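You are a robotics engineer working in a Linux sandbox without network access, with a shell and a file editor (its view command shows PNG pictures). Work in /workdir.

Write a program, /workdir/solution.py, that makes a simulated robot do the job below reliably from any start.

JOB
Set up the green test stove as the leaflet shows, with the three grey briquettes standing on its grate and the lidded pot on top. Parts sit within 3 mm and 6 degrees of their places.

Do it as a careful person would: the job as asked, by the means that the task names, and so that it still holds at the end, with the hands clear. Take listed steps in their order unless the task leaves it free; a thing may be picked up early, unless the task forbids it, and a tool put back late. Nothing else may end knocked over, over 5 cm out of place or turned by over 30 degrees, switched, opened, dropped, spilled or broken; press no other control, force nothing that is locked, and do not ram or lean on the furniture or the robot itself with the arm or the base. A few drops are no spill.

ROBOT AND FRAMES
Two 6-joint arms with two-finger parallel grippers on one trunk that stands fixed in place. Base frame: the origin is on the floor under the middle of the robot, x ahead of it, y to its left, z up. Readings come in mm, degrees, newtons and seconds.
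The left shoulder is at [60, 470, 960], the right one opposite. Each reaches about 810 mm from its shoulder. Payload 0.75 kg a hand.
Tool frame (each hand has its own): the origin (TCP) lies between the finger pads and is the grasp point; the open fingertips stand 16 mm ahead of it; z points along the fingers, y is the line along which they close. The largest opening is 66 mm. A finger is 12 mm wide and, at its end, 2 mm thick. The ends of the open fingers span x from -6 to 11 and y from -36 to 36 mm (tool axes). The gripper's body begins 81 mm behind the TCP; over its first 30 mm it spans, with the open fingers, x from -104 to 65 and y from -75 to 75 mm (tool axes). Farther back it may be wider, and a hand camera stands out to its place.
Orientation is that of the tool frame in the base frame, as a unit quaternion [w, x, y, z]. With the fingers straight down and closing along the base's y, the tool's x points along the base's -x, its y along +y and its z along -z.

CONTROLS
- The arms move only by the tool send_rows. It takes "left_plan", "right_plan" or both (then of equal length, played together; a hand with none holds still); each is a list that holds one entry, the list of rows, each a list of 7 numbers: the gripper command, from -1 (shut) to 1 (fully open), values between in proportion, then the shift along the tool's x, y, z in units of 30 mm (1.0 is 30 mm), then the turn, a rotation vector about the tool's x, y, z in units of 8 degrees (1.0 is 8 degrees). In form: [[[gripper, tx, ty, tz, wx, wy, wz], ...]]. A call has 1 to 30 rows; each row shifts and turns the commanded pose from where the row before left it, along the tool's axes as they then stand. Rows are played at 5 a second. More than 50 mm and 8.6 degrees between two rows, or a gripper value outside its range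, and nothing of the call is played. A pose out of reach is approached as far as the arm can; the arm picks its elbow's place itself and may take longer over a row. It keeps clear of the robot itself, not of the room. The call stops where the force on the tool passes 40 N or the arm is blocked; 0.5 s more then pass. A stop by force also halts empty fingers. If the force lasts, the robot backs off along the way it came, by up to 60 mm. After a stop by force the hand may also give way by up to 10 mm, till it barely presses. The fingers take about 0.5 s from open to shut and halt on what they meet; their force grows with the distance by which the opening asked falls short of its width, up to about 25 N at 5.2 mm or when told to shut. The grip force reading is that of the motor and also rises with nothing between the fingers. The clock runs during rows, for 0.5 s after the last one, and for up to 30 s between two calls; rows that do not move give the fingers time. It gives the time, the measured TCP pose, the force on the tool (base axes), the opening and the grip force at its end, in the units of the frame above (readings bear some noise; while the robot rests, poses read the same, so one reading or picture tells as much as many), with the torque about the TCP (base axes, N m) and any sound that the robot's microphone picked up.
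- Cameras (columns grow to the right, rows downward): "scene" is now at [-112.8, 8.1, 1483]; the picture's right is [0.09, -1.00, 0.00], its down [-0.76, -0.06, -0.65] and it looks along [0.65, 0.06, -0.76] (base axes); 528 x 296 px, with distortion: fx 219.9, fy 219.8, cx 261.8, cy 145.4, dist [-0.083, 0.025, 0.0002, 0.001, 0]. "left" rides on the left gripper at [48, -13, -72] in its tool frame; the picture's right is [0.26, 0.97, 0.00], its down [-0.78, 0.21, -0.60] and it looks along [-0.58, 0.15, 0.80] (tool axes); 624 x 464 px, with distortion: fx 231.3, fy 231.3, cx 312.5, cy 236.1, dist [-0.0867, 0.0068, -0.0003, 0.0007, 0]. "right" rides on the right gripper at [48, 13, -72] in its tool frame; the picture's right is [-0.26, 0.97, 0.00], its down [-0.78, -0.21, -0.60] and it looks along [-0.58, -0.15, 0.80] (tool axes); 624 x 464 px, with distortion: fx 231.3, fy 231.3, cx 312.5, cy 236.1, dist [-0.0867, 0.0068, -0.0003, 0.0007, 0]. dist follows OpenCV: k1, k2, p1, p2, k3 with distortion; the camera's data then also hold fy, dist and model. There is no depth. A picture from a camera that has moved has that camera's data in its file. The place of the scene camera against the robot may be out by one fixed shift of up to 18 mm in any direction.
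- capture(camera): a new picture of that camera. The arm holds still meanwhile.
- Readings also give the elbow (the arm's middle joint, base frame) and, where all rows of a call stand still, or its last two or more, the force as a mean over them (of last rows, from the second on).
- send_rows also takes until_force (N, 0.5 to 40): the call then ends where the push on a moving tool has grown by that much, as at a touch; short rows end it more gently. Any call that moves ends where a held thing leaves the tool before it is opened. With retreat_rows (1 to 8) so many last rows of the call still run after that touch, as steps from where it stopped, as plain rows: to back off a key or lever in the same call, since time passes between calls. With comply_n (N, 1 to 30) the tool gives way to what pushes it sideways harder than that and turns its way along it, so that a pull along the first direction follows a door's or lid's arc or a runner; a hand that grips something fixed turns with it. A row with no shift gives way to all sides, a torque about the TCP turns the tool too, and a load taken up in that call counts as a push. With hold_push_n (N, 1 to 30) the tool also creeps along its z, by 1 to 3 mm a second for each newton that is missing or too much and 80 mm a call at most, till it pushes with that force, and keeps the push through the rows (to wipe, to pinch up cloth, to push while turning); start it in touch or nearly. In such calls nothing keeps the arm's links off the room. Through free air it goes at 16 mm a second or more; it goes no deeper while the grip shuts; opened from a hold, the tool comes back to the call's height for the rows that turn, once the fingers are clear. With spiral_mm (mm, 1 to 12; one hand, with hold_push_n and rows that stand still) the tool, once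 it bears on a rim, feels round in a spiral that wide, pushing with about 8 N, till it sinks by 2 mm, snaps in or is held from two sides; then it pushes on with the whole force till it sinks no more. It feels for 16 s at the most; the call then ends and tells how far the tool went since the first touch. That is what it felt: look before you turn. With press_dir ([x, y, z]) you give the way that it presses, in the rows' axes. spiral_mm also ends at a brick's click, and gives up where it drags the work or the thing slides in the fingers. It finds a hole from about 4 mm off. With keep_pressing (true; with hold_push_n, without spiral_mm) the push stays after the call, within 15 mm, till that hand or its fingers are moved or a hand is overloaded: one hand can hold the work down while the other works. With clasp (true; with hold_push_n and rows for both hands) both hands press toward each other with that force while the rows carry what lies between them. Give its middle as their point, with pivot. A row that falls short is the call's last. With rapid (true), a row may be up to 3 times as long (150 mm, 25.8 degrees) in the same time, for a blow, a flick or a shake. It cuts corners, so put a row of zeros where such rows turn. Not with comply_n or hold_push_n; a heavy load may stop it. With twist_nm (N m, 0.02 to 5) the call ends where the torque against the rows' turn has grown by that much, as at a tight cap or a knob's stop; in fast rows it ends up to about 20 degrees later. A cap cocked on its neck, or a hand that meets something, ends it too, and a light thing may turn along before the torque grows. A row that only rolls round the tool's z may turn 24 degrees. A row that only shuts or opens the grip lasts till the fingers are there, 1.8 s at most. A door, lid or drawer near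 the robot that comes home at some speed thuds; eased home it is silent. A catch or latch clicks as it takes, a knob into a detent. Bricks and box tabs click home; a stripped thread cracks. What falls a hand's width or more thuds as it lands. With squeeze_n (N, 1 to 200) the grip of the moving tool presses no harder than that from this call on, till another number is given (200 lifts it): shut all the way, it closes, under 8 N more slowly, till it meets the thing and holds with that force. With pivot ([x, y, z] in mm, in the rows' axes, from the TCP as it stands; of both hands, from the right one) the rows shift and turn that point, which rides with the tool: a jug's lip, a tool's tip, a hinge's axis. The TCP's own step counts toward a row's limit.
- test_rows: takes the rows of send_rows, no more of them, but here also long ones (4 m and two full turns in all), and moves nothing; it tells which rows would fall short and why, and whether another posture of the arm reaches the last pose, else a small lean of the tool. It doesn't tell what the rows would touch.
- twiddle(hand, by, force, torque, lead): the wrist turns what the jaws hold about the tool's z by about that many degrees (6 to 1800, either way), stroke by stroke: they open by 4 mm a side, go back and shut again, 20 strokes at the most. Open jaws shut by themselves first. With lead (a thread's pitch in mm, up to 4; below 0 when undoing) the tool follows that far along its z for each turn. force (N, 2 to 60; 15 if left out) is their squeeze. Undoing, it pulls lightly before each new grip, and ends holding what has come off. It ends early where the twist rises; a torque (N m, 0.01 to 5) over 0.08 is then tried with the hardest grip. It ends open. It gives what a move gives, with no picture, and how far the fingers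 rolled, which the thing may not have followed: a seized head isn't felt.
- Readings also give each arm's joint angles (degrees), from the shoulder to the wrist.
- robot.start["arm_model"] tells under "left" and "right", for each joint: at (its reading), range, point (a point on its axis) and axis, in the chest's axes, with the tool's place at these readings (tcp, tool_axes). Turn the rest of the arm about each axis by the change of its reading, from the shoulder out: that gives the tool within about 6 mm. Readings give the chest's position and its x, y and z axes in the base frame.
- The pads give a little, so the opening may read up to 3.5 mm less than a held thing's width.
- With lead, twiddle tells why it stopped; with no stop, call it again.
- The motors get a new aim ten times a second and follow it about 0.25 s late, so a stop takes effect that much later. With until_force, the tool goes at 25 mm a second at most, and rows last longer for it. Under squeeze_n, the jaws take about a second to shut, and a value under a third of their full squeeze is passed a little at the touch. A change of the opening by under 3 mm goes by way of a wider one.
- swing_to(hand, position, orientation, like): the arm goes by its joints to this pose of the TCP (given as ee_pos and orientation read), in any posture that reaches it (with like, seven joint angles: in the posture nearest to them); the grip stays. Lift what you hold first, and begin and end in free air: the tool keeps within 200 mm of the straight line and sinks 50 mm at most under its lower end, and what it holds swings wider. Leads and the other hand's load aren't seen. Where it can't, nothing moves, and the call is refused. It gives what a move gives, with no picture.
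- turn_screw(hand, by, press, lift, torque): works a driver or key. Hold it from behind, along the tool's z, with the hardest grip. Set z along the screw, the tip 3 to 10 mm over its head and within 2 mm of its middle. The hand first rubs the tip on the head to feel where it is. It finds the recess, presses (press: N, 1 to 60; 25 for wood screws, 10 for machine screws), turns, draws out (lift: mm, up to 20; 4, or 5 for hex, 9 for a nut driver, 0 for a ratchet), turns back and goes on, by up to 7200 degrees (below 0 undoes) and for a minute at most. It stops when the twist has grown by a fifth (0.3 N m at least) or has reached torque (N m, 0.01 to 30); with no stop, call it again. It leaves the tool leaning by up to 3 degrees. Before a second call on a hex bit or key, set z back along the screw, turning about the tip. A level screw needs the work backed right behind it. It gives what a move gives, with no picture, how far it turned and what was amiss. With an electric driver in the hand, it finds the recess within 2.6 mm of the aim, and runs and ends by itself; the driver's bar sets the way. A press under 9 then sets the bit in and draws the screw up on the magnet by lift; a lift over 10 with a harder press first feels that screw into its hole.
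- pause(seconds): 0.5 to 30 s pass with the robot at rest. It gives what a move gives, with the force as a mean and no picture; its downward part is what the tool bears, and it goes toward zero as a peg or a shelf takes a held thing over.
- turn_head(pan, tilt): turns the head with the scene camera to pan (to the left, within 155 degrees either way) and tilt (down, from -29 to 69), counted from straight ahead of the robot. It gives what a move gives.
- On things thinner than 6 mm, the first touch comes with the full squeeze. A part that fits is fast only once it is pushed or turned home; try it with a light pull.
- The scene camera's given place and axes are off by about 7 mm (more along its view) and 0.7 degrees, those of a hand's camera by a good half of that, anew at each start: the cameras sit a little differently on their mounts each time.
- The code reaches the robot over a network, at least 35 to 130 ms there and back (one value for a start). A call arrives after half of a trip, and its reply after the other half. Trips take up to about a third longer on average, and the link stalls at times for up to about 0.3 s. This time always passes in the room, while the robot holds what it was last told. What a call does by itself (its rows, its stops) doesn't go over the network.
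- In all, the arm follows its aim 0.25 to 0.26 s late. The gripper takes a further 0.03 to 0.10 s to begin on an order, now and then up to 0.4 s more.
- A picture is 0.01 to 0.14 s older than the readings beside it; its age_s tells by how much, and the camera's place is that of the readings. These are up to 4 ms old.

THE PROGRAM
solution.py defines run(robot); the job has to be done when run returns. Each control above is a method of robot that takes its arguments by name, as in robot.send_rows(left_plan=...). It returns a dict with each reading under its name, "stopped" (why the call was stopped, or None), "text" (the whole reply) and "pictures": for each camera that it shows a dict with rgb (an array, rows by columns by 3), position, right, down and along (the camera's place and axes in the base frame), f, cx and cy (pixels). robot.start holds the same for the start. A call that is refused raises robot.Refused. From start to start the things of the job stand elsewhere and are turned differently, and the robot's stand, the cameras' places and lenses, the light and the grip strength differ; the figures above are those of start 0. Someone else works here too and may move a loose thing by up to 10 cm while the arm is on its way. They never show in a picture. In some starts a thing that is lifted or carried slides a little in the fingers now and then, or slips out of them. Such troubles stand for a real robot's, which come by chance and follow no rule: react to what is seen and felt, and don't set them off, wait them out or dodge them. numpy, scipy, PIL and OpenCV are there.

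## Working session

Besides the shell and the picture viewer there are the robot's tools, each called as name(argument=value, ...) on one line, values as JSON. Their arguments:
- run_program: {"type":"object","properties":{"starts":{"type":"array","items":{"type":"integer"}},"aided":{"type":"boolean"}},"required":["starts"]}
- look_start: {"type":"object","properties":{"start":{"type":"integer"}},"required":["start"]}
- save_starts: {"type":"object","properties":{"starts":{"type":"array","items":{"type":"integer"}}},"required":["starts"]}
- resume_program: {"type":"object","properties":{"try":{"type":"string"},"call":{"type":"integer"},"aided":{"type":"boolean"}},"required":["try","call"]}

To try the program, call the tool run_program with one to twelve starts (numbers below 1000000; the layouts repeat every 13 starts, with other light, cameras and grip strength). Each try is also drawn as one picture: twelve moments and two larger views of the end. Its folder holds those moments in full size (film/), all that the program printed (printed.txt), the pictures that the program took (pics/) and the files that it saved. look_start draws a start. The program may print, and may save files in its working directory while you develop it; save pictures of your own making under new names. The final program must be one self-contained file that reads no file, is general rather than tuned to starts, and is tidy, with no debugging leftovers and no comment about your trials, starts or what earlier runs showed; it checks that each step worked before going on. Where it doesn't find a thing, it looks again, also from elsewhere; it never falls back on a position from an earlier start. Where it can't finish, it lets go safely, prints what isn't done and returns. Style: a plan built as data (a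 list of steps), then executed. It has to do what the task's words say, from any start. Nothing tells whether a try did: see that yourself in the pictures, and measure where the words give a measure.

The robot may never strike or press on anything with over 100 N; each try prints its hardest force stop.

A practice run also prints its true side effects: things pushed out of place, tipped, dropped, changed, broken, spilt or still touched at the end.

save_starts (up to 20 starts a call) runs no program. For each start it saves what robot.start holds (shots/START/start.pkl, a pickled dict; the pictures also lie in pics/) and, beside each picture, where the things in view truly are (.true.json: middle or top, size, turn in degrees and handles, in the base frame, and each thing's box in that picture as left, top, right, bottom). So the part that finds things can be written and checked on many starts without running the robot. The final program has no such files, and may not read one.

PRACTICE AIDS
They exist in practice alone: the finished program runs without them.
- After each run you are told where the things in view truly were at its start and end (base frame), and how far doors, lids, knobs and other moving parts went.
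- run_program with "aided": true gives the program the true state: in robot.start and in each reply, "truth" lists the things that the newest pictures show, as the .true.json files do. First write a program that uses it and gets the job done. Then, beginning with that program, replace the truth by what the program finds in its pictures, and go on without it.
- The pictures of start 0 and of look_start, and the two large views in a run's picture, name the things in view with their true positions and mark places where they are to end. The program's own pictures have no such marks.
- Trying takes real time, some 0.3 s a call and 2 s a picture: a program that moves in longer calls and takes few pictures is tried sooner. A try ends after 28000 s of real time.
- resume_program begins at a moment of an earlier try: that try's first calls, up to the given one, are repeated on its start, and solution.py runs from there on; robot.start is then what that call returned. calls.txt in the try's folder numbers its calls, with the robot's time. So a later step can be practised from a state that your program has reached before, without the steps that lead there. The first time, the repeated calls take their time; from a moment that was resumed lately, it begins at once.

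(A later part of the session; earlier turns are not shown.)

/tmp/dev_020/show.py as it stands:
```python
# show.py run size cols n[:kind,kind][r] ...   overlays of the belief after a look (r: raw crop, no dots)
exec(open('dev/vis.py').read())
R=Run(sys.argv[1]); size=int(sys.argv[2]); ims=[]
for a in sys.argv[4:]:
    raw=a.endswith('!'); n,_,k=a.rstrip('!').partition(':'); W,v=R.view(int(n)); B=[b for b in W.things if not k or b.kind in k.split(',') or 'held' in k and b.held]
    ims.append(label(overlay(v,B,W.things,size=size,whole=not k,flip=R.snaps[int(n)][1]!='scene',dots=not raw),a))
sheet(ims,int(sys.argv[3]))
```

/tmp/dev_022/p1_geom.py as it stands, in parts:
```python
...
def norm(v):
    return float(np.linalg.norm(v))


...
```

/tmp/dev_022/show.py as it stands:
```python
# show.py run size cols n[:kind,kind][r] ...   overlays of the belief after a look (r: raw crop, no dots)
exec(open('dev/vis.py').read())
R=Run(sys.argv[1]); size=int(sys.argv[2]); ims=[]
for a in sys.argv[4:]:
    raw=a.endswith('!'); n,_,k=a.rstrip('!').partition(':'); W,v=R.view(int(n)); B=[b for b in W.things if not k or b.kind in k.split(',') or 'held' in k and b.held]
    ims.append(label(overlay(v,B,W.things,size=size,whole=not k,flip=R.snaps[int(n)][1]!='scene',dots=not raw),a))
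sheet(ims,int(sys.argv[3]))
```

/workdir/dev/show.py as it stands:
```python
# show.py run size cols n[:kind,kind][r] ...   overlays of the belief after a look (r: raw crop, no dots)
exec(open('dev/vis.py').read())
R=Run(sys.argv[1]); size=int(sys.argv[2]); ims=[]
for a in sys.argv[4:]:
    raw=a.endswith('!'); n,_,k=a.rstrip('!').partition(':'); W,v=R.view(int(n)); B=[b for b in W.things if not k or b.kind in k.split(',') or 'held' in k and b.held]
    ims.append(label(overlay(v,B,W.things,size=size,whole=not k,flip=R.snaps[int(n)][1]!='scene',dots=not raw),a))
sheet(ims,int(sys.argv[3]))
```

```bash
cd /workdir && sed -n '/STEP stand the third/,$p' runs/023_start26/diag.txt | grep -v "aim\|again\|jaws\|weight" | cut -c1-150 | tr -s ' ' | head -50
```

```text
 239 427 STEP stand the third briquette on the grate
 239 427 PICK briquette [ 290.7 -214.1 750.3] left pitch 50 w 35 cost 7.2 to goal
 246 448 look left ri78 br81
 248 450 look left ri91 br80
 254 458 look left ri88 br86
 256 462 look left ri87 BR62 | slid [ 0. -0. -0. -0. 0. 0.] tilt 0.2 true 0
 258 468 look left st98 ri86 li88 gr72 BR48 br87 br73 | slid [ 0. -0.1 -0.1 0. 0. 0. ] tilt 0.3 true 0 off [ 1.3 1.9 79. ]
 260 470 look left st95 ri98 li95 gr87 BR83 br73 br76 | slid [ 2.5 0.9 -5.1 -0.5 5.2 0.6] tilt 5.3 true 0 off [ 6.4 -1.6 45. ]
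 262 473 look left st94 li93 gr82 BR63 br80 br88 | slid [ 2.5 0.9 -5.1 -0.5 5.2 0.6] tilt 0.2 true 5 off [ 0.9 0.7 13. ]
 269 482 look left st92 li95 gr87 BR67 br79 br90 | slid [ 2.5 0.9 -5.1 -0.5 5.2 0.6] tilt 0.4 true 4 off [-0.9 0.4 0.9]
 269 482 insert briquette True [-0.9 0.4 0.9]
 273 488 look left st96 ri94 li97 gr100 br68 br92 br78
 273 488 PUT briquette [2.4 0. 0.1] true [ 5.1 -0.5 0. ] tilt 0 fwd/left bel [ 1.9 -1.5] true [ 4.9 -1.2]
 273 488 REGAIN briquette [455.1 125.9 806.4]
 277 496 look left st81 le100 ri100 pa94 li94 gr69 br56 br81 br92 po79
 283 514 look right st88 li85 gr61 br91 br72 br83 re87 re70 po85 re90
 283 514 PICK briquette [455.3 124.5 806.3] left pitch 20 w 35 cost 2.7 to goal
 289 531 look left st87 ri91 li92 gr58 br52 br88 br80
 291 534 look left st92 ri86 li95 gr62 br60 br84 br87
 297 542 look left st87 ri90 gr53 br59 br85 br82
 299 545 look left st94 ri97 gr61 BR55 br88 br67 | slid [ 0. -0. -0. 0. 0. 0.] tilt 0.3 true 0
 301 548 look left st94 ri92 gr58 BR56 br77 br75 | slid [ 0. -0. 0. 0. -0. 0.] tilt 0.2 true 0 off [-0.4 0.8 80.3]
 303 550 look left st84 ri86 li95 gr65 BR59 br89 br72 | slid [ 0. -0. 0. 0. -0. 0.] tilt 0.1 true 0 off [-0.6 -0.9 44.1]
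 305 553 look left st82 ri88 li98 gr64 BR41 br89 br72 | slid [ 0. -0. 0. 0. -0. 0.] tilt 0.3 true 0 off [-0.1 0.4 13.7]
 308 557 look left st82 ri87 gr63 BR53 br80 br85 | slid [ 0. -0. 0. 0. -0. 0.] tilt 0.2 true 0 off [-1.1 -2. -0.1]
 308 557 insert briquette True [-1.1 -2. -0.1]
 310 560 look left st85 ri90 li98 gr67 BR44 br87 br73 | slid [ 0. -0. 0. 0. -0. 0.] tilt 0.2 true 0 off [-0.9 -0.8 14.4]
 315 567 look left st84 ri86 gr62 BR52 br79 br87 | slid [ 0. -0. 0. 0. -0. 0.] tilt 0.4 true 0 off [-0.6 0.4 -0.3]
 315 567 insert briquette True [-0.6 0.4 -0.3]
 319 572 look left st86 ri93 li92 gr61 br57 br87 br78
 319 572 PUT briquette [0.5 0.1 0. ] true [ 1.1 -0.5 0. ] tilt 0 fwd/left bel [ 0.3 -0.4] true [ 1.1 -0. ]
 319 572 STEP stand the first briquette on the grate
 319 572 REGAIN briquette [442.8 84. 806. ]
 323 578 look left st86 le100 ri96 pa82 li92 gr52 br52 br67 br90 po79
 323 578 REGAIN briquette [491.5 96.2 805.9]
 325 581 look left st85 ri93 li94 gr67 br37! br68 br83 po77
 325 581 PICK briquette [491.4 96.4 805.9] left pitch 10 w 35 cost 3.0 to goal
 329 588 look left st96 ri82 gr56 br62 br49 br67 po79
 331 590 look left st92 le100 ri76 gr40! br55 br45! br86 po67
 337 599 look left st76 ri49 gr45! br62 br45! br89 po70
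 339 603 look left st94 ri86 gr64 br66 br25! BR88 po80 | slid [-0. -0. 0. -0. 0. -0.] tilt 0.1 true 0
 341 605 look left st92 ri82 gr63 br60 br56 BR89 po81 | slid [-0. -0. 0. -0. 0. -0.] tilt 0.1 true 0 off [-1.1 0.3 83.5]
 343 607 look left st92 le100 ri82 gr54 br60 br40! BR87 po80 | slid [-0. -0. 0. -0. 0. -0.] tilt 0.1 true 0 off [-0.2 0.3 45.1]
 345 610 look left st83 le95 ri61 gr43! br61 br34! BR84 po77 | slid [-0. -0. 0. -0. 0. -0.] tilt 0.1 true 0 off [-1.1 0.9 11.9]
 352 619 look left st85 ri57 gr48 br60 br49 BR91 po76 | slid [-0. -0. 0. -0. 0. -0.] tilt 0.0 true 0 off [0.2 0.9 0.5]
 352 619 insert briquette True [0.2 0.9 0.5]
 356 624 look left st89 ri83 gr51 br51 br19! br78 po78
 356 624 PUT briquette [1.1 0. 0. ] true [ 1.6 -0.5 0. ] tilt 0 fwd/left bel [-0. 1.1] true [0.6 1.5]
 356 624 STEP stand the second briquette on the grate
 356 624 PICK briquette [442.6 83.9 806.2] left pitch 10 w 35 cost 3.1 to goal
```

```bash
cd /workdir && sed -n '/^ 356  624 PICK/,$p' runs/023_start26/diag.txt | grep -v "aim\|again\|jaws\|weight" | cut -c1-150 | tr -s ' ' | head -9; python3 dev/show.py 023_start26 400 4 258:held 260:held 269:held 325:briquette 356:briquette 360:briquette 331:briquette 331:briquette!
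```

```text
 356 624 PICK briquette [442.6 83.9 806.2] left pitch 10 w 35 cost 3.1 to goal
 360 634 look left st95 ri100 li95 gr90 br69 br34! br54 re77 re58 re82
 360 634 TROUBLE the briquette is not where it was
 361 636 REGAIN briquette [442.6 83.9 806.2]
 365 644 look left st82 le100 ri96 pa74 li92 gr54 br60 br61 br88 po75
 365 644 PICK briquette [442.6 83.9 806.3] left pitch 10 w 35 cost 3.1 to goal
 369 652 look left st93 ri100 li94 gr88 br69 br32! br56 re68 re54 re84
 369 652 TROUBLE the briquette is not where it was
 370 654 REGAIN briquette [442.6 83.9 806.3]
```

View /workdir/pics/m.png

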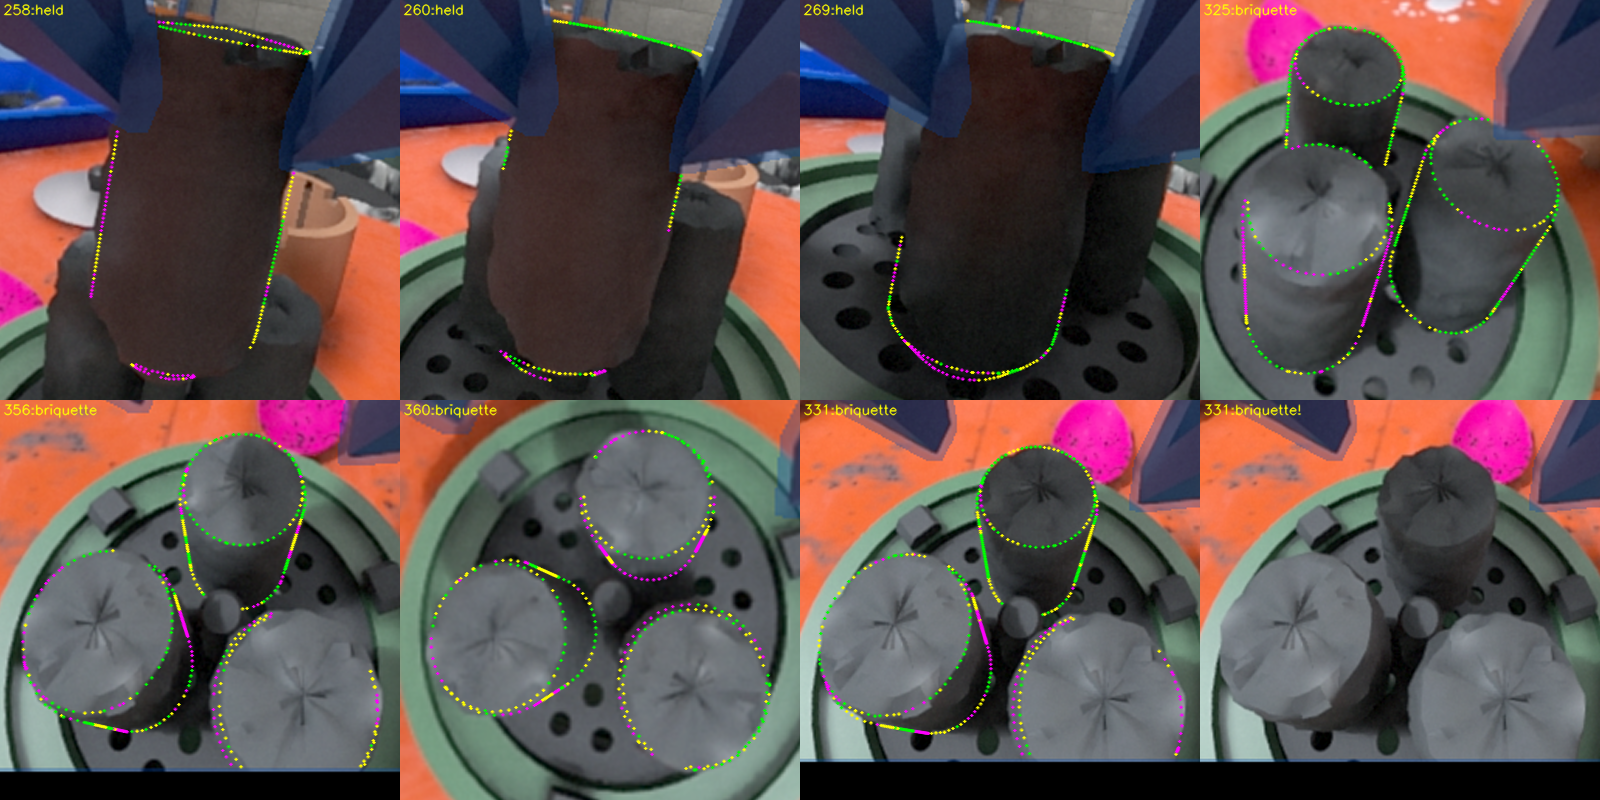

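```bash
cd /workdir && cat > dev/s2.py <<'E'
import glob,collections,numpy as np,re,sys
R=collections.defaultdict(list)
for f in sorted(glob.glob('runs/%s_*/diag.txt'%sys.argv[1])):
    for l in open(f):
        w=l.split()
        if len(w)>3 and w[2]=='PICK': p=int(re.findall(r'pitch (\d+)',l)[0]); side=re.findall(r'(left|right) pitch',l)[0][0]; slid=None
        if 'slid' in l: slid=np.array(re.findall(r'slid \[(.*?)\]',l)[0].split(),float)
        if len(w)>3 and w[2]=='insert': ins=np.array(re.findall(r'\[(.*?)\]',l)[0].split(),float)
        if len(w)>3 and w[2]=='PUT' and 'fwd' in l:
            b,t=[np.array(x.split(),float) for x in re.findall(r'\[(.*?)\]',l)[2:4]]
            R[w[3]].append((f.split('start')[1][:-9],side,p,b,t,np.hypot(*ins[:2]),slid))
for k,v in R.items():
    b=np.array([x[3] for x in v]); t=np.array([x[4] for x in v])
    print(k,len(v),'true mean',t.mean(0).round(1),'sd',t.std(0).round(1),'true-bel mean',(t-b).mean(0).round(1),'sd',(t-b).std(0).round(1),'max %.1f'%np.linalg.norm(t,axis=1).max())
for k in sys.argv[2:]:
    print(' | '.join('%s%s%d i%.1f b%.1f,%.1f t%.1f,%.1f%s'%(s,side,p,i,*b,*t,' S%.0f'%sl[4] if abs(sl[4])>1.5 else '') for s,side,p,b,t,i,sl in sorted(R[k],key=lambda x:(x[1],x[2]))))
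E
python3 dev/s2.py 023 briquette pot pan
```

```text
Traceback (most recent call last):
  File "/workdir/dev/s2.py", line 7, in <module>
    if 'slid' in l: slid=np.array(re.findall(r'slid \[(.*?)\]',l)[0].split(),float)
                                  ~~~~~~~~~~~~~~~~~~~~~~~~~~~~~~~^^^
IndexError: list index out of range
```

```bash
cd /workdir && ls && ls dev && wc -l dev/p*.py && cat dev/s2.py
```

```text
dev
pics
runs
shots
solution.py
start0
tl.py
base0.py
build.py
cam0.py
e1.py
e2.py
e3.py
e4.py
e5.py
e6.py
e7.py
e8.py
ed.py
f1.py
f2.py
f3.py
f4.py
g1.py
g2.py
g3.py
g4.py
g5.py
k1.py
k2.py
k3.py
k4.py
k5.py
k6.py
k7.py
kin.pkl
kin.py
kin_007_start0.pkl
kin_007_start1.pkl
kin_007_start3.pkl
layouts.pkl
models_dev.py
mont.py
old_p3.py
p1_geom.py
p2_parts.py
p3_vision.py
p4_kin.py
p5_arm.py
p6_world.py
p7_clear.py
p8_job.py
s1.py
s2.py
shape.py
show.py
sum.py
t1.py
t10.py
t2.py
t3.py
t4.py
t5.py
t6.py
t7.py
t8.py
t9.py
tail.py
vis.py
x_fric.py
x_lift.py
  171 dev/p1_geom.py
   78 dev/p2_parts.py
  262 dev/p3_vision.py
   55 dev/p4_kin.py
  191 dev/p5_arm.py
  277 dev/p6_world.py
  280 dev/p7_clear.py
  416 dev/p8_job.py
 1730 total
import glob,collections,numpy as np,re,sys
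R=collections.defaultdict(list)
for f in sorted(glob.glob('runs/%s_*/diag.txt'%sys.argv[1])):
    for l in open(f):
        w=l.split()
        if len(w)>3 and w[2]=='PICK': p=int(re.findall(r'pitch (\d+)',l)[0]); side=re.findall(r'(left|right) pitch',l)[0][0]; slid=None
        if 'slid' in l: slid=np.array(re.findall(r'slid \[(.*?)\]',l)[0].split(),float)
        if len(w)>3 and w[2]=='insert': ins=np.array(re.findall(r'\[(.*?)\]',l)[0].split(),float)
        if len(w)>3 and w[2]=='PUT' and 'fwd' in l:
            b,t=[np.array(x.split(),float) for x in re.findall(r'\[(.*?)\]',l)[2:4]]
            R[w[3]].append((f.split('start')[1][:-9],side,p,b,t,np.hypot(*ins[:2]),slid))
for k,v in R.items():
    b=np.array([x[3] for x in v]); t=np.array([x[4] for x in v])
    print(k,len(v),'true mean',t.mean(0).round(1),'sd',t.std(0).round(1),'true-bel mean',(t-b).mean(0).round(1),'sd',(t-b).std(0).round(1),'max %.1f'%np.linalg.norm(t,axis=1).max())
for k in sys.argv[2:]:
    print(' | '.join('%s%s%d i%.1f b%.1f,%.1f t%.1f,%.1f%s'%(s,side,p,i,*b,*t,' S%.0f'%sl[4] if abs(sl[4])>1.5 else '') for s,side,p,b,t,i,sl in sorted(R[k],key=lambda x:(x[1],x[2]))))
```

```bash
cd /workdir && sed -i "s/if 'slid' in l:/if 'slid [' in l:/" dev/s2.py && python3 dev/s2.py 023 briquette pot pan; cat dev/p8_job.py
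```

```text
pan 13 true mean [-1.7  0.6] sd [1.1 0.7] true-bel mean [-1.6  0.2] sd [0.4 0.4] max 5.0
grate 12 true mean [ 0.1 -0.2] sd [0.9 0.9] true-bel mean [ 0.2 -0.2] sd [0.5 0.5] max 2.0
briquette 41 true mean [0.7 0.2] sd [1.3 1. ] true-bel mean [0.8 0.1] sd [0.8 0.4] max 5.0
ring 9 true mean [0.  0.1] sd [0.8 0.6] true-bel mean [0.2 0.2] sd [0.6 0.3] max 1.4
rest 24 true mean [-0.4 -0. ] sd [0.8 0.9] true-bel mean [-0.4  0.3] sd [0.6 1. ] max 2.4
pot 7 true mean [-0.1 -1. ] sd [1. 1.] true-bel mean [ 0.2 -0.2] sd [0.6 0.5] max 2.3
lid 6 true mean [ 1.  -0.4] sd [0.5 0.9] true-bel mean [-0.2 -0.1] sd [0.6 0.5] max 2.2
26l10 i0.9 b-0.0,1.1 t0.6,1.5 | 27l10 i0.2 b-0.8,0.7 t-1.0,1.1 | 27l10 i1.0 b-1.3,-0.3 t-1.8,0.7 | 28l10 i0.8 b0.2,1.2 t0.6,2.2 | 29l10 i1.3 b-0.3,1.3 t-0.6,1.5 | 31l10 i1.0 b1.5,-0.2 t2.0,-0.2 | 32l10 i0.2 b-0.5,0.2 t0.1,0.2 | 33l10 i1.1 b0.3,0.5 t0.2,0.8 | 33l10 i0.3 b-0.4,-0.2 t-1.1,-0.5 | 35l10 i0.9 b0.8,0.6 t1.3,0.9 | 36l10 i0.5 b0.4,0.4 t0.9,1.3 | 38l10 i0.1 b-0.4,0.2 t0.1,0.2 | 26l20 i0.7 b0.3,-0.4 t1.1,-0.0 | 30l20 i0.3 b-0.0,0.2 t0.1,0.2 | 34l30 i1.1 b-0.3,-1.0 t-0.2,-0.7 | 36l40 i0.5 b-0.0,0.0 t0.1,0.2 | 26l50 i1.0 b1.9,-1.5 t4.9,-1.2 S5 | 34l50 i0.9 b-1.4,0.3 t-0.7,1.5 | 29r30 i0.9 b-0.6,-0.9 t-1.0,-0.7 | 26r40 i1.0 b0.1,1.2 t1.1,1.4 | 28r40 i0.4 b-0.7,-0.4 t0.4,-0.7 | 29r40 i0.7 b-0.2,-1.0 t0.2,-1.2 | 30r40 i1.1 b-0.3,1.6 t0.4,2.1 | 30r40 i1.3 b1.7,-0.6 t3.3,-0.7 | 31r40 i0.2 b0.1,-0.2 t1.1,0.0 | 32r40 i0.6 b-1.3,-0.7 t-1.0,-0.7 | 33r40 i1.3 b-0.1,-2.6 t1.2,-2.8 | 35r40 i1.0 b-0.0,1.0 t1.1,1.4 | 36r40 i0.1 b-0.2,0.3 t1.1,0.0 | 26r50 i0.6 b0.1,0.3 t2.8,0.9 S2 | 27r50 i1.1 b0.6,0.1 t2.3,-0.5 | 28r50 i0.7 b0.4,0.4 t1.6,0.2 | 30r50 i0.4 b-0.1,0.8 t0.6,1.1 | 31r50 i0.6 b-0.6,-0.5 t0.8,-0.5 | 32r50 i1.3 b-1.9,-0.1 t0.7,-0.7 | 33r50 i0.6 b0.6,-0.0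 t2.3,-0.5 | 35r50 i0.7 b-0.7,1.0 t0.6,1.1 | 36r50 i0.4 b-1.7,0.4 t-1.3,0.2 | 38r50 i0.5 b-0.5,0.1 t1.1,0.3 | 34r60 i0.4 b-0.4,0.2 t1.1,0.0 | 38r60 i0.9 b0.4,1.0 t1.5,0.6
29l0 i0.3 b0.2,-0.8 t0.8,-1.2 | 32l0 i1.0 b-1.0,-0.8 t-0.2,-1.4 | 33l0 i0.9 b0.1,-2.0 t0.6,-2.2 | 38l10 i0.2 b-0.2,-1.5 t-0.4,-2.0 S-3 | 30l20 i0.4 b0.7,-1.5 t-0.2,-1.0 | 35l35 i0.8 b-1.8,1.3 t-2.1,0.7 | 36l35 i0.9 b0.4,-0.7 t1.0,0.0 S-2
26r15 i1.1 b-0.8,1.2 t-2.2,0.7 | 32r15 i1.3 b-0.1,1.2 t-1.5,1.4 | 27r20 i1.6 b0.4,-0.1 t-1.5,0.0 | 28r20 i0.3 b0.2,-0.8 t-2.2,-0.7 | 29r20 i0.9 b0.2,-0.0 t-0.8,0.7 | 30r20 i0.3 b0.1,1.2 t-1.5,1.4 | 31r20 i0.4 b0.5,-0.6 t-0.7,-0.7 S2 | 33r20 i1.2 b0.2,0.9 t-1.5,1.4 | 35r20 i1.1 b0.0,0.1 t-1.5,-0.0 | 36r20 i1.8 b-2.7,0.1 t-5.0,0.6 | 36r20 i1.5 b-1.5,0.8 t-2.9,1.4 | 38r25 i1.5 b0.3,0.8 t-0.7,0.7 | 34r30 i1.1 b0.8,-0.4 t-0.7,0.7


# ---------------------------------------------------------------- the plan

def swung(x, y, z, axis, degrees, pivot):
    """A shift, with a turn about a point of the part."""
    return pose(np.add(pivot, (x, y, z)), rot(axis, degrees)) @ pose(np.negative(pivot))


# The pan, the grate and the rests have about a millimetre of play. They go in askew with one edge leading, are brought
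# to bear on that side, and are then straightened.
PAN_WAY = [swung(x, y, z, "z", yaw, (0, 69.5, 0)) for x, y, z, yaw in (
    (-3.5, -132, 80, 8), (-3.5, -132, 35, 8), (-3.5, -129, 4, 8), (-3.5, -116, 4, 8), (-3.5, -111.5, 4, 8), (3.5, -111, 3.5, 8),
    (3, -104, 3.3, 7), (1.5, -97, 3, 4.5), (0, -80, 2.5, 1), (0, -45, 2, 0), (0, -5, 0.5, 0), (0, 2.5, -1, 0))]
GRATE_WAY = [swung(0, y, z, "x", -roll, (0, 0, 0)) for y, z, roll in (
    (0, 70, 0), (-2, 35, 9), (-2, 22, 9), (-1.5, 16, 9), (4, 14, 9), (3.5, 8, 4), (2, 2, 0), (0.5, -3, 0))]
REST_WAY = [swung(0, y, z, "x", -roll, (0, 0, CROTCH_Z)) for y, z, roll in (
    (0, 60, 0), (-3, 28, 8), (-3, 11, 8), (-3, 3, 8), (5, 2.5, 8), (1, -5, 0))]

# A Way leads a part to its place. The part may lag by give mm as it goes in; further tries are shifted by multiples of dither;
# it is let go only when within so many mm of the place.
Way = namedtuple("Way", "approach insertion give dither within")
WAYS = {
    "pan": Way(PAN_WAY[:3], PAN_WAY[3:], 3.5, (0, 0, 1.8), 2.0),
    "grate": Way(GRATE_WAY[:2], GRATE_WAY[2:], 3.5, (1.2, 0, 0), 3.0),
    "briquette": Way(upward(80, 45, 14), upward(2, -2.5), 3.5, (0, 0, 0), 1.1),
    "ring": Way(upward(80, 45, 15), upward(7, 1, -3.5), 3.5, (0.7, 0.7, 0), 3.0),
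    "rest": Way(REST_WAY[:2], REST_WAY[2:], 9.0, (0.8, -1.2, 0), 3.0),
    "pot": Way(upward(45, 12), upward(2, -2.5), 3.5, (0, 0, 0), 1.1),
    "lid": Way(upward(45, 16), upward(8, 1, -2.5), 3.5, (0.7, 0.7, 0), 3.0),
}

Step = namedtuple("Step", "words kind base place")      # place is the part's pose on its base
PLAN = [
    Step("slide the ash pan into the door", "pan", "stove", flat(0, -24, SILL_Z)),
    Step("lay the grate in its recess", "grate", "stove", flat(0, 0, LEDGE_Z)),
    *[Step(f"stand the {which} briquette on the grate", "briquette", "stove", flat(0, 0, 0, angle) @ flat(28, 0, LEDGE_Z + GRATE_T))
      for which, angle in (("first", 30), ("second", 270), ("third", 150))],
    Step("set the fire ring on the keys", "ring", "stove", flat(0, 0, SEAT_Z)),
    *[Step(f"set the {which} pot rest in its notch", "rest", "ring", flat(0, 0, 0, angle) @ flat(RING_MID, 0, NOTCH_Z - CROTCH_Z))
      for which, angle in zip(("first", "second", "third"), THIRDS)],
    Step("set the pot on the rests", "pot", "stove", flat(0, 0, SEAT_Z + NOTCH_Z - CROTCH_Z + REST_H)),
    Step("put the lid on the pot", "lid", "pot", flat(0, 0, POT_H - LIP_Z)),
]
STACK = ["grate", "briquette", "ring", "rest", "pot", "lid"]        # each of these covers those before it


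# ---------------------------------------------------------------- carrying it out

PARK = {"left": pose((300, 560, 1130), pointing(20, 10)), "right": pose((300, -560, 1130), pointing(-20, 10))}
READY = {"left": pose((350, 250, 1110), pointing(-35, 15)), "right": pose((350, -250, 1110), pointing(35, 15))}
HEAD_AIMS = [(0, 50), (18, 42), (-18, 42), (0, 62)]
TABLE_AIMS = [(x, y, TABLE_Z) for x in (350, 550) for y in (-250, 220, 0)]
FAR_MM, FAR_DEGREES = 2.2, 4.0                  # a part farther than this from its place is set anew
SHORT_MM = 3.5                                  # a part that stays this far short of its place is not home
ATTEMPTS = 12
TRIES = [(1, 0), (1, 1), (1.2, -1), (1.4, 0), (1.7, 2)]     # at putting a part in: lenience and dither


def misfit(body, T):
    """How far a thing is from a pose, its symmetry aside: mm sideways, mm up, degrees."""
    local, period = inv(T) @ body.T, LOOKS[body.kind].period
    return norm(local[:2, 3]), local[2, 3], max(tilt_of(local), abs(wrap(yaw_of(local), period)) if period else 0)


def seated(body, T):
    """A thing's pose, level and at the height of a place, and with the equivalent yaw that is nearest to that place's."""
    local, period = inv(T) @ body.T, LOOKS[body.kind].period
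    return T @ flat(*local[:2, 3], 0, wrap(yaw_of(local), period) if period else 0)


class Job:
    def __init__(self, robot):
        self.robot, self.world = robot, World(robot)
        self.bare = 0.0                         # the map of the table's top

    # Getting about

    def travel(self, arm, T):
        for other in self.world.arms:
            if other is not arm:
                self.park(other)
        goal = arm.solve(T)
        if not np.isfinite(goal).all():
            raise Trouble(f"a pose is out of the {arm.side} arm's reach")
        arm.follow(route(arm, goal, self.world.things, arm.solve(READY[arm.side])))
        arm.trail = [arm.q]

    def park(self, arm):
        goal = joints(arm.side, PARK[arm.side])
        if np.abs(goal - arm.q).max() > 5:
            arm.follow(route(arm, goal, self.world.things, arm.solve(READY[arm.side])))
            arm.trail = []

    def clear_view(self):
        """From the start pose, with nothing known yet: up, then out to the sides."""
        for arm in self.world.arms:
            high = raised(arm, arm.q, max(1.0, 1130 - arm.tool()[2, 3]))
            arm.follow(np.r_[arm.arc(high), arm.arc(joints(arm.side, PARK[arm.side]), high)])

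    # Looking

    def overview(self, pan, tilt):
        for arm in self.world.arms:
            self.park(arm)
        self.robot.turn_head(pan=pan, tilt=tilt)
        view = self.world.look(self.world.head)[0]
        self.world.census(view)
        self.bare = np.maximum(self.bare, self.world.bare(view))
        return view

    def glance(self, arm):
        """Looks with a hand's camera. Loose parts that are plainly gone are forgotten, and missing ones are sought."""
        view, good = self.world.look(arm)
        gone = [b for b in self.world.things if self.world.lies_about(b) and b.seen > 40 and b.match < 0.3]
        for body in gone:
            self.world.forget(body)
        self.world.census(view, ("stove", *GRIPS))
        return view, good, gone

    def inspect(self, target, distance, pitches=(0, 15, 30), headings=range(-180, 180, 15), arms=None):
        """Looks at a point with an empty hand's camera, from the easiest of some directions. Gives the picture, if any."""
        aim = pose((0.31 * distance - 48, 0, 72 - 0.95 * distance))
        options = [(arm, pose(target, pointing(h, p)) @ aim)
                   for arm in arms or self.world.arms if not arm.load for h in headings for p in pitches]
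        for cost, i in sorted((strain(arm.solve(T)), i) for i, (arm, T) in enumerate(options)):
            arm, T = options[i]
            if np.isfinite(cost) and all(room(arm_balls(arm, arm.solve(T), 66), b.kind, b.T) > 25 for b in self.world.things):
                self.travel(arm, T)
                if arm.opening < 60:
                    arm.jaws(66)
                return self.glance(arm)[0]
        return None

    def seek(self):
        """Looks with the head, then with the hands, from one place after another till nothing is missing."""
        for aim in HEAD_AIMS:
            if self.world.missing():
                self.overview(*aim)
        for aim in TABLE_AIMS:
            if set(self.world.missing()) - {"leaflet"}:
                self.inspect(aim, 380)

    def survey(self):
        """Finds the stove and the leaflet, and ties each hand's camera to the things."""
        self.clear_view()
        for aim in HEAD_AIMS:
            if {"stove", "leaflet"} & set(self.world.missing()):
                self.overview(*aim)
        for stove in self.world.of_kind("stove"):
            for arm in self.world.arms:
                self.inspect(stove.T[:3, 3] + (-40, math.copysign(130, SHOULDER[arm.side][1]), 0), 400, (15, 30), arms=[arm])

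    def orient(self, body):
        """Looks at a nearly round thing from near by, from one side after another, till its yaw is sure."""
        for side in (None, 0, -45, 45, -90, 90):
            if body.votes is not None:
                self.inspect(apply(body.T, (0, 0, 50)), 210, (20, 35), range(-60, 61, 15) if side is None else [side])

    def confirm(self, arm, *bodies):
        """Looks with an arm's camera, and gives up the move unless these things are about where they should be."""
        view, good, gone = self.glance(arm)
        for body in bodies:
            if not body.held and body not in gone:
                body.lost = body.seen > 40 and (body not in good or self.world.lies_about(body) and body.match < 0.55)
        for body in gone + [b for b in bodies if b.lost]:
            raise Trouble(f"the {body.kind} is not where it was")

    def regain(self, body):
        """Looks again, from near by, for a thing that was not seen where it should be."""
        world = self.world
        if body.kind == "stove":
            world.relocate(world.head, self.overview(*HEAD_AIMS[0]))
            self.inspect(apply(body.T, (0, 0, 50)), 260)
            body.lost = body.match < 0.45
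            if body.lost:
                raise Trouble("the stove was not found again")
            return
        body.lost = False
        if world.lies_about(body):
            world.forget(body)
            self.inspect(np.r_[body.T[:2, 3], TABLE_Z], 280)
            return
        best = 0.0
        for pitches in ((10, 20), (35, 45), (0,)):
            world.reset(body, PUT_DOWN)
            view = self.inspect(apply(body.T, (0, 0, 30)), 190, pitches)
            if view:
                world.refit(view, body, body.T, ASTRAY)
                best = max(best, body.match)
            if best > 0.55:
                break
        if best < 0.33:
            world.forget(body)
        elif body.step and not self.sits(body):
            body.step = None

    # Handling

    def pick(self, move):
        arm, thing, grip, site = move.arm, move.thing, move.grip, move.site
        planned = thing.T @ move.turn @ grip.T

        def aim(height):
            T = thing.T @ move.turn @ grip.T
            if norm(gap(planned, T)[:3]) > 12 or norm(gap(planned, T)[3:]) > 10:
                raise Trouble(f"the {thing.kind} lies otherwise than planned for")
            return shifted(T, (0, 0, height))

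        if site.step and thing.kind == "pan":       # in hand, the pan hides the door
            self.inspect(apply(site.base.T, (0, -75, 20)), 190, (20, 30), [yaw_of(site.base.T) + 90], [arm])
        self.travel(arm, aim(85))
        arm.jaws(grip.opening)
        self.confirm(arm, thing)
        arm.follow(arm.line(aim(38)))
        self.confirm(arm, thing)
        arm.settle(aim(38), 2.0)
        arm.trail.append(arm.q)
        arm.follow(arm.line(aim(0), 10), False)
        if arm.tool()[2, 3] > aim(0)[2, 3] + 5:
            thing.lost = True
            raise Trouble(f"the fingers met something on their way round the {thing.kind}")
        arm.settle(aim(0), 0.9, tries=3)
        arm.jaws(0)
        if not max(grip.width - 4.5, 0.25) < arm.opening < grip.width + 3:
            thing.lost = True
            raise Trouble(f"the jaws shut to {arm.opening:.1f} mm on the {thing.kind}")
        across = arm.tool()[:3, 1]
        thing.T = shifted(thing.T, across * (across @ gap(aim(0), arm.tool())[:3]))
        self.world.loosen(thing, (0.7, 0.7, 0.2, 0.2, 0.2, 1.5))
        self.world.look(arm)
        arm.load, arm.hold, arm.width = thing, inv(arm.camera()) @ thing.T, arm.opening
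        arm.awkward, thing.held = False, True
        self.lift(arm)

    def lift(self, arm):
        """Takes the load up; a pan that is in the door comes out the way it goes in."""
        stoves, arm.trail = self.world.of_kind("stove"), []
        if arm.load.kind == "pan" and stoves and norm(gap(stoves[0].T, arm.load.T)[:3]) < 100:
            arm.trail = list(arm.solve(self.site(PLAN[0]).at(np.array(PAN_WAY[:-2])) @ inv(arm.grasp())))
            arm.back_out()
        else:
            top = shifted(arm.tool(), (0, 0, 85))
            low = shifted(top, (0, 0, -60))
            arm.follow(np.r_[arm.line(low, 8), arm.line(top, start=low)])
        self.glance(arm)

    def put(self, arm, site):
        thing, way, turn = arm.load, site.way, held_turn(arm, site, self.world.things)
        if turn is None:
            raise Trouble(f"the {thing.kind} cannot be put there as it is held")
        watched, drift = [thing, site.base] if site.step else [], np.zeros(3)

        def aim(stop, shift=(0, 0, 0)):
            return site.at(pose(shift) @ stop) @ turn @ inv(arm.grasp())

        self.travel(arm, aim(way.approach[0]))
        self.confirm(arm, *watched)
        for stop in way.approach[1:-1]:
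            arm.follow(arm.line(aim(stop), 14))
            self.confirm(arm, *watched)
            arm.trail.append(arm.q)
        entry = len(arm.trail)
        for lenience, multiple in TRIES:
            shift = np.multiply(multiple, way.dither) - drift
            arm.settle(aim(way.approach[-1], shift), 2.0)
            self.confirm(arm, *watched)
            arm.settle(aim(way.approach[-1], shift), 0.7, arm.grasp()[:3, 3])
            home = self.insert(arm, site, [aim(stop, shift) for stop in (way.approach[-1], *way.insertion)])
            if not site.step or home and misfit(thing, site.at())[0] < lenience * way.within:
                break
            drift += 0.5 * home * (inv(site.at()) @ thing.T)[:3, 3] * (1, 1, 0)
            arm.back_out(entry)
        else:
            arm.awkward = True
            raise Trouble(f"the {thing.kind} does not go in")
        self.release(arm, site)
        arm.follow(arm.line(shifted(arm.tool(), (0, 0, 60))))
        self.review(arm, thing, site)

    def insert(self, arm, site, poses):
        """Leads the load from one pose of the tool through some more, stopping where it lags. Tells whether it got home."""
        onward = unit(site.at()[:3, 3] - site.at(site.way.approach[-1])[:3, 3])

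        def short_of(T):
            return (T[:3, 3] - (arm.tool() @ arm.grasp())[:3, 3]) @ onward

        if site.step:
            self.world.jolt(self.world.assembly(), 0.3, 0.3)
        for last, T in zip(poses, poses[1:]):
            arm.trail.append(arm.q)
            try:
                arm.lead(arm.solve(last), arm.line(T, 6, last))
                hindered = min(short_of(T @ arm.grasp()), short_of(site.at())) > site.way.give
            except Stopped:
                hindered = True
            if hindered:
                break
        if short_of(site.at()) > SHORT_MM + 1.5:
            self.world.jolt(self.world.assembly(), 1.5, 1.5)
            return False
        self.world.look(arm)
        return short_of(site.at()) < SHORT_MM

    def release(self, arm, site):
        self.world.carry()
        thing, arm.load, arm.trail = arm.load, None, []
        thing.T, thing.held, thing.lost, thing.step = seated(thing, site.at()), False, False, site.step
        self.world.reset(thing, PUT_DOWN)
        arm.jaws(arm.opening + LET_GO)

    def review(self, arm, thing, site):
        """Looks at what was put down, and at the parts that it may have shifted. What seems amiss is to be looked at again."""
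        parts = [b for b in self.world.things if b is thing or b.step and site.step and b.kind in (thing.kind, site.step.base)]
        for body in parts:
            self.world.loosen(body, (0.5, 0.5, 0, 0, 0, 0.5))
        view = self.glance(arm)[0]
        for body in parts:
            if body.step and (body is thing or body.seen > 40):
                home = body.T
                body.lost = not (self.world.refit(view, body, home, ASTRAY) and self.sits(body))
                body.T = home

    # Working through the plan

    def site(self, step):
        return Site(step.place, self.world.of_kind(step.base)[0], step)

    def sits(self, body):
        if not self.world.of_kind(body.step.base):
            return False
        sideways, up, degrees = misfit(body, self.site(body.step).at())
        return sideways < FAR_MM and abs(up) < SHORT_MM and degrees < FAR_DEGREES

    def undone(self, plan):
        return [step for step in plan if not any(b.step is step and not b.lost for b in self.world.things)]

    def recover(self, step):
        """After trouble: notes what was dropped, opens empty jaws, backs the hands out and looks for what is lost."""
        world = self.world
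        for arm in world.arms:
            if arm.dropped:
                world.carry()
                thing, arm.load, arm.dropped = arm.load, None, False
                landing = self.site(step).at() if thing.kind == step.kind and world.of_kind(step.base) else np.eye(4)
                thing.T = seated(thing, landing if misfit(thing, landing)[0] < 30 else flat(0, 0, TABLE_Z))
                thing.held, thing.lost = False, True
            if not arm.load and arm.grip == -1:
                arm.jaws(arm.opening + 2 * LET_GO)
            arm.back_out()
        for body in sorted(world.things, key=lambda b: b.kind != "stove"):
            if body.lost and not body.held and body in world.things:
                self.regain(body)

    def advance(self, step):
        """One move toward getting a step done."""
        world = self.world
        if world.missing():
            self.seek()
        candidates = [b for b in world.of_kind(step.kind) if not b.step]
        if not candidates or not world.of_kind(step.base):
            raise Trouble("not found: " + ", ".join(world.missing()))
        planner = Planner(world.arms, world.things, self.bare)
        for arm in world.arms:
            if arm.load:
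                fit = arm.load in candidates and not (arm.load.lost or arm.awkward)
                fit, arm.awkward = fit and held_turn(arm, self.site(step), world.things) is not None, False
                return self.put(arm, self.site(step) if fit else planner.set_down(arm))
        above = STACK[STACK.index(step.kind) + 1:] if step.kind in STACK else []
        covers = [b for kind in above for b in world.of_kind(kind) if not world.lies_about(b)]
        if covers:
            covers[-1].step = None
            move = planner.aside(covers[-1])
        else:
            for body in candidates + world.of_kind(step.base):
                self.orient(body)
            move = planner.next_move(candidates, self.site(step))
        self.pick(move)
        self.put(move.arm, move.site)

    def execute(self, plan):
        """Takes the first step that is not done, again and again."""
        attempts = Counter()
        while self.undone(plan):
            step = self.undone(plan)[0]
            attempts[step.words] += 1
            if attempts[step.words] > ATTEMPTS:
                raise Trouble("could not " + step.words)
            try:
                self.recover(step)
                if next(iter(self.undone(plan)), None) is step:
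                    self.advance(step)
            except Trouble as trouble:
                print(f"{step.words}: {trouble}")

    def withdraw(self):
        """Puts down what the arms still hold, and takes the hands away."""
        for arm in sorted(self.world.arms, key=lambda arm: not arm.load):
            arm.back_out()
            if arm.load and not arm.dropped:
                self.put(arm, Planner(self.world.arms, self.world.things, self.bare).set_down(arm))
            arm.load = None
            self.park(arm)


def run(robot):
    job = Job(robot)
    for stage, tries in ((job.survey, 2), (lambda: job.execute(PLAN), 1), (job.withdraw, 4)):
        for _ in range(tries):
            try:
                stage()
                break
            except Trouble as trouble:
                print(trouble)
    for step in job.undone(PLAN):
        print("not done:", step.words)
```

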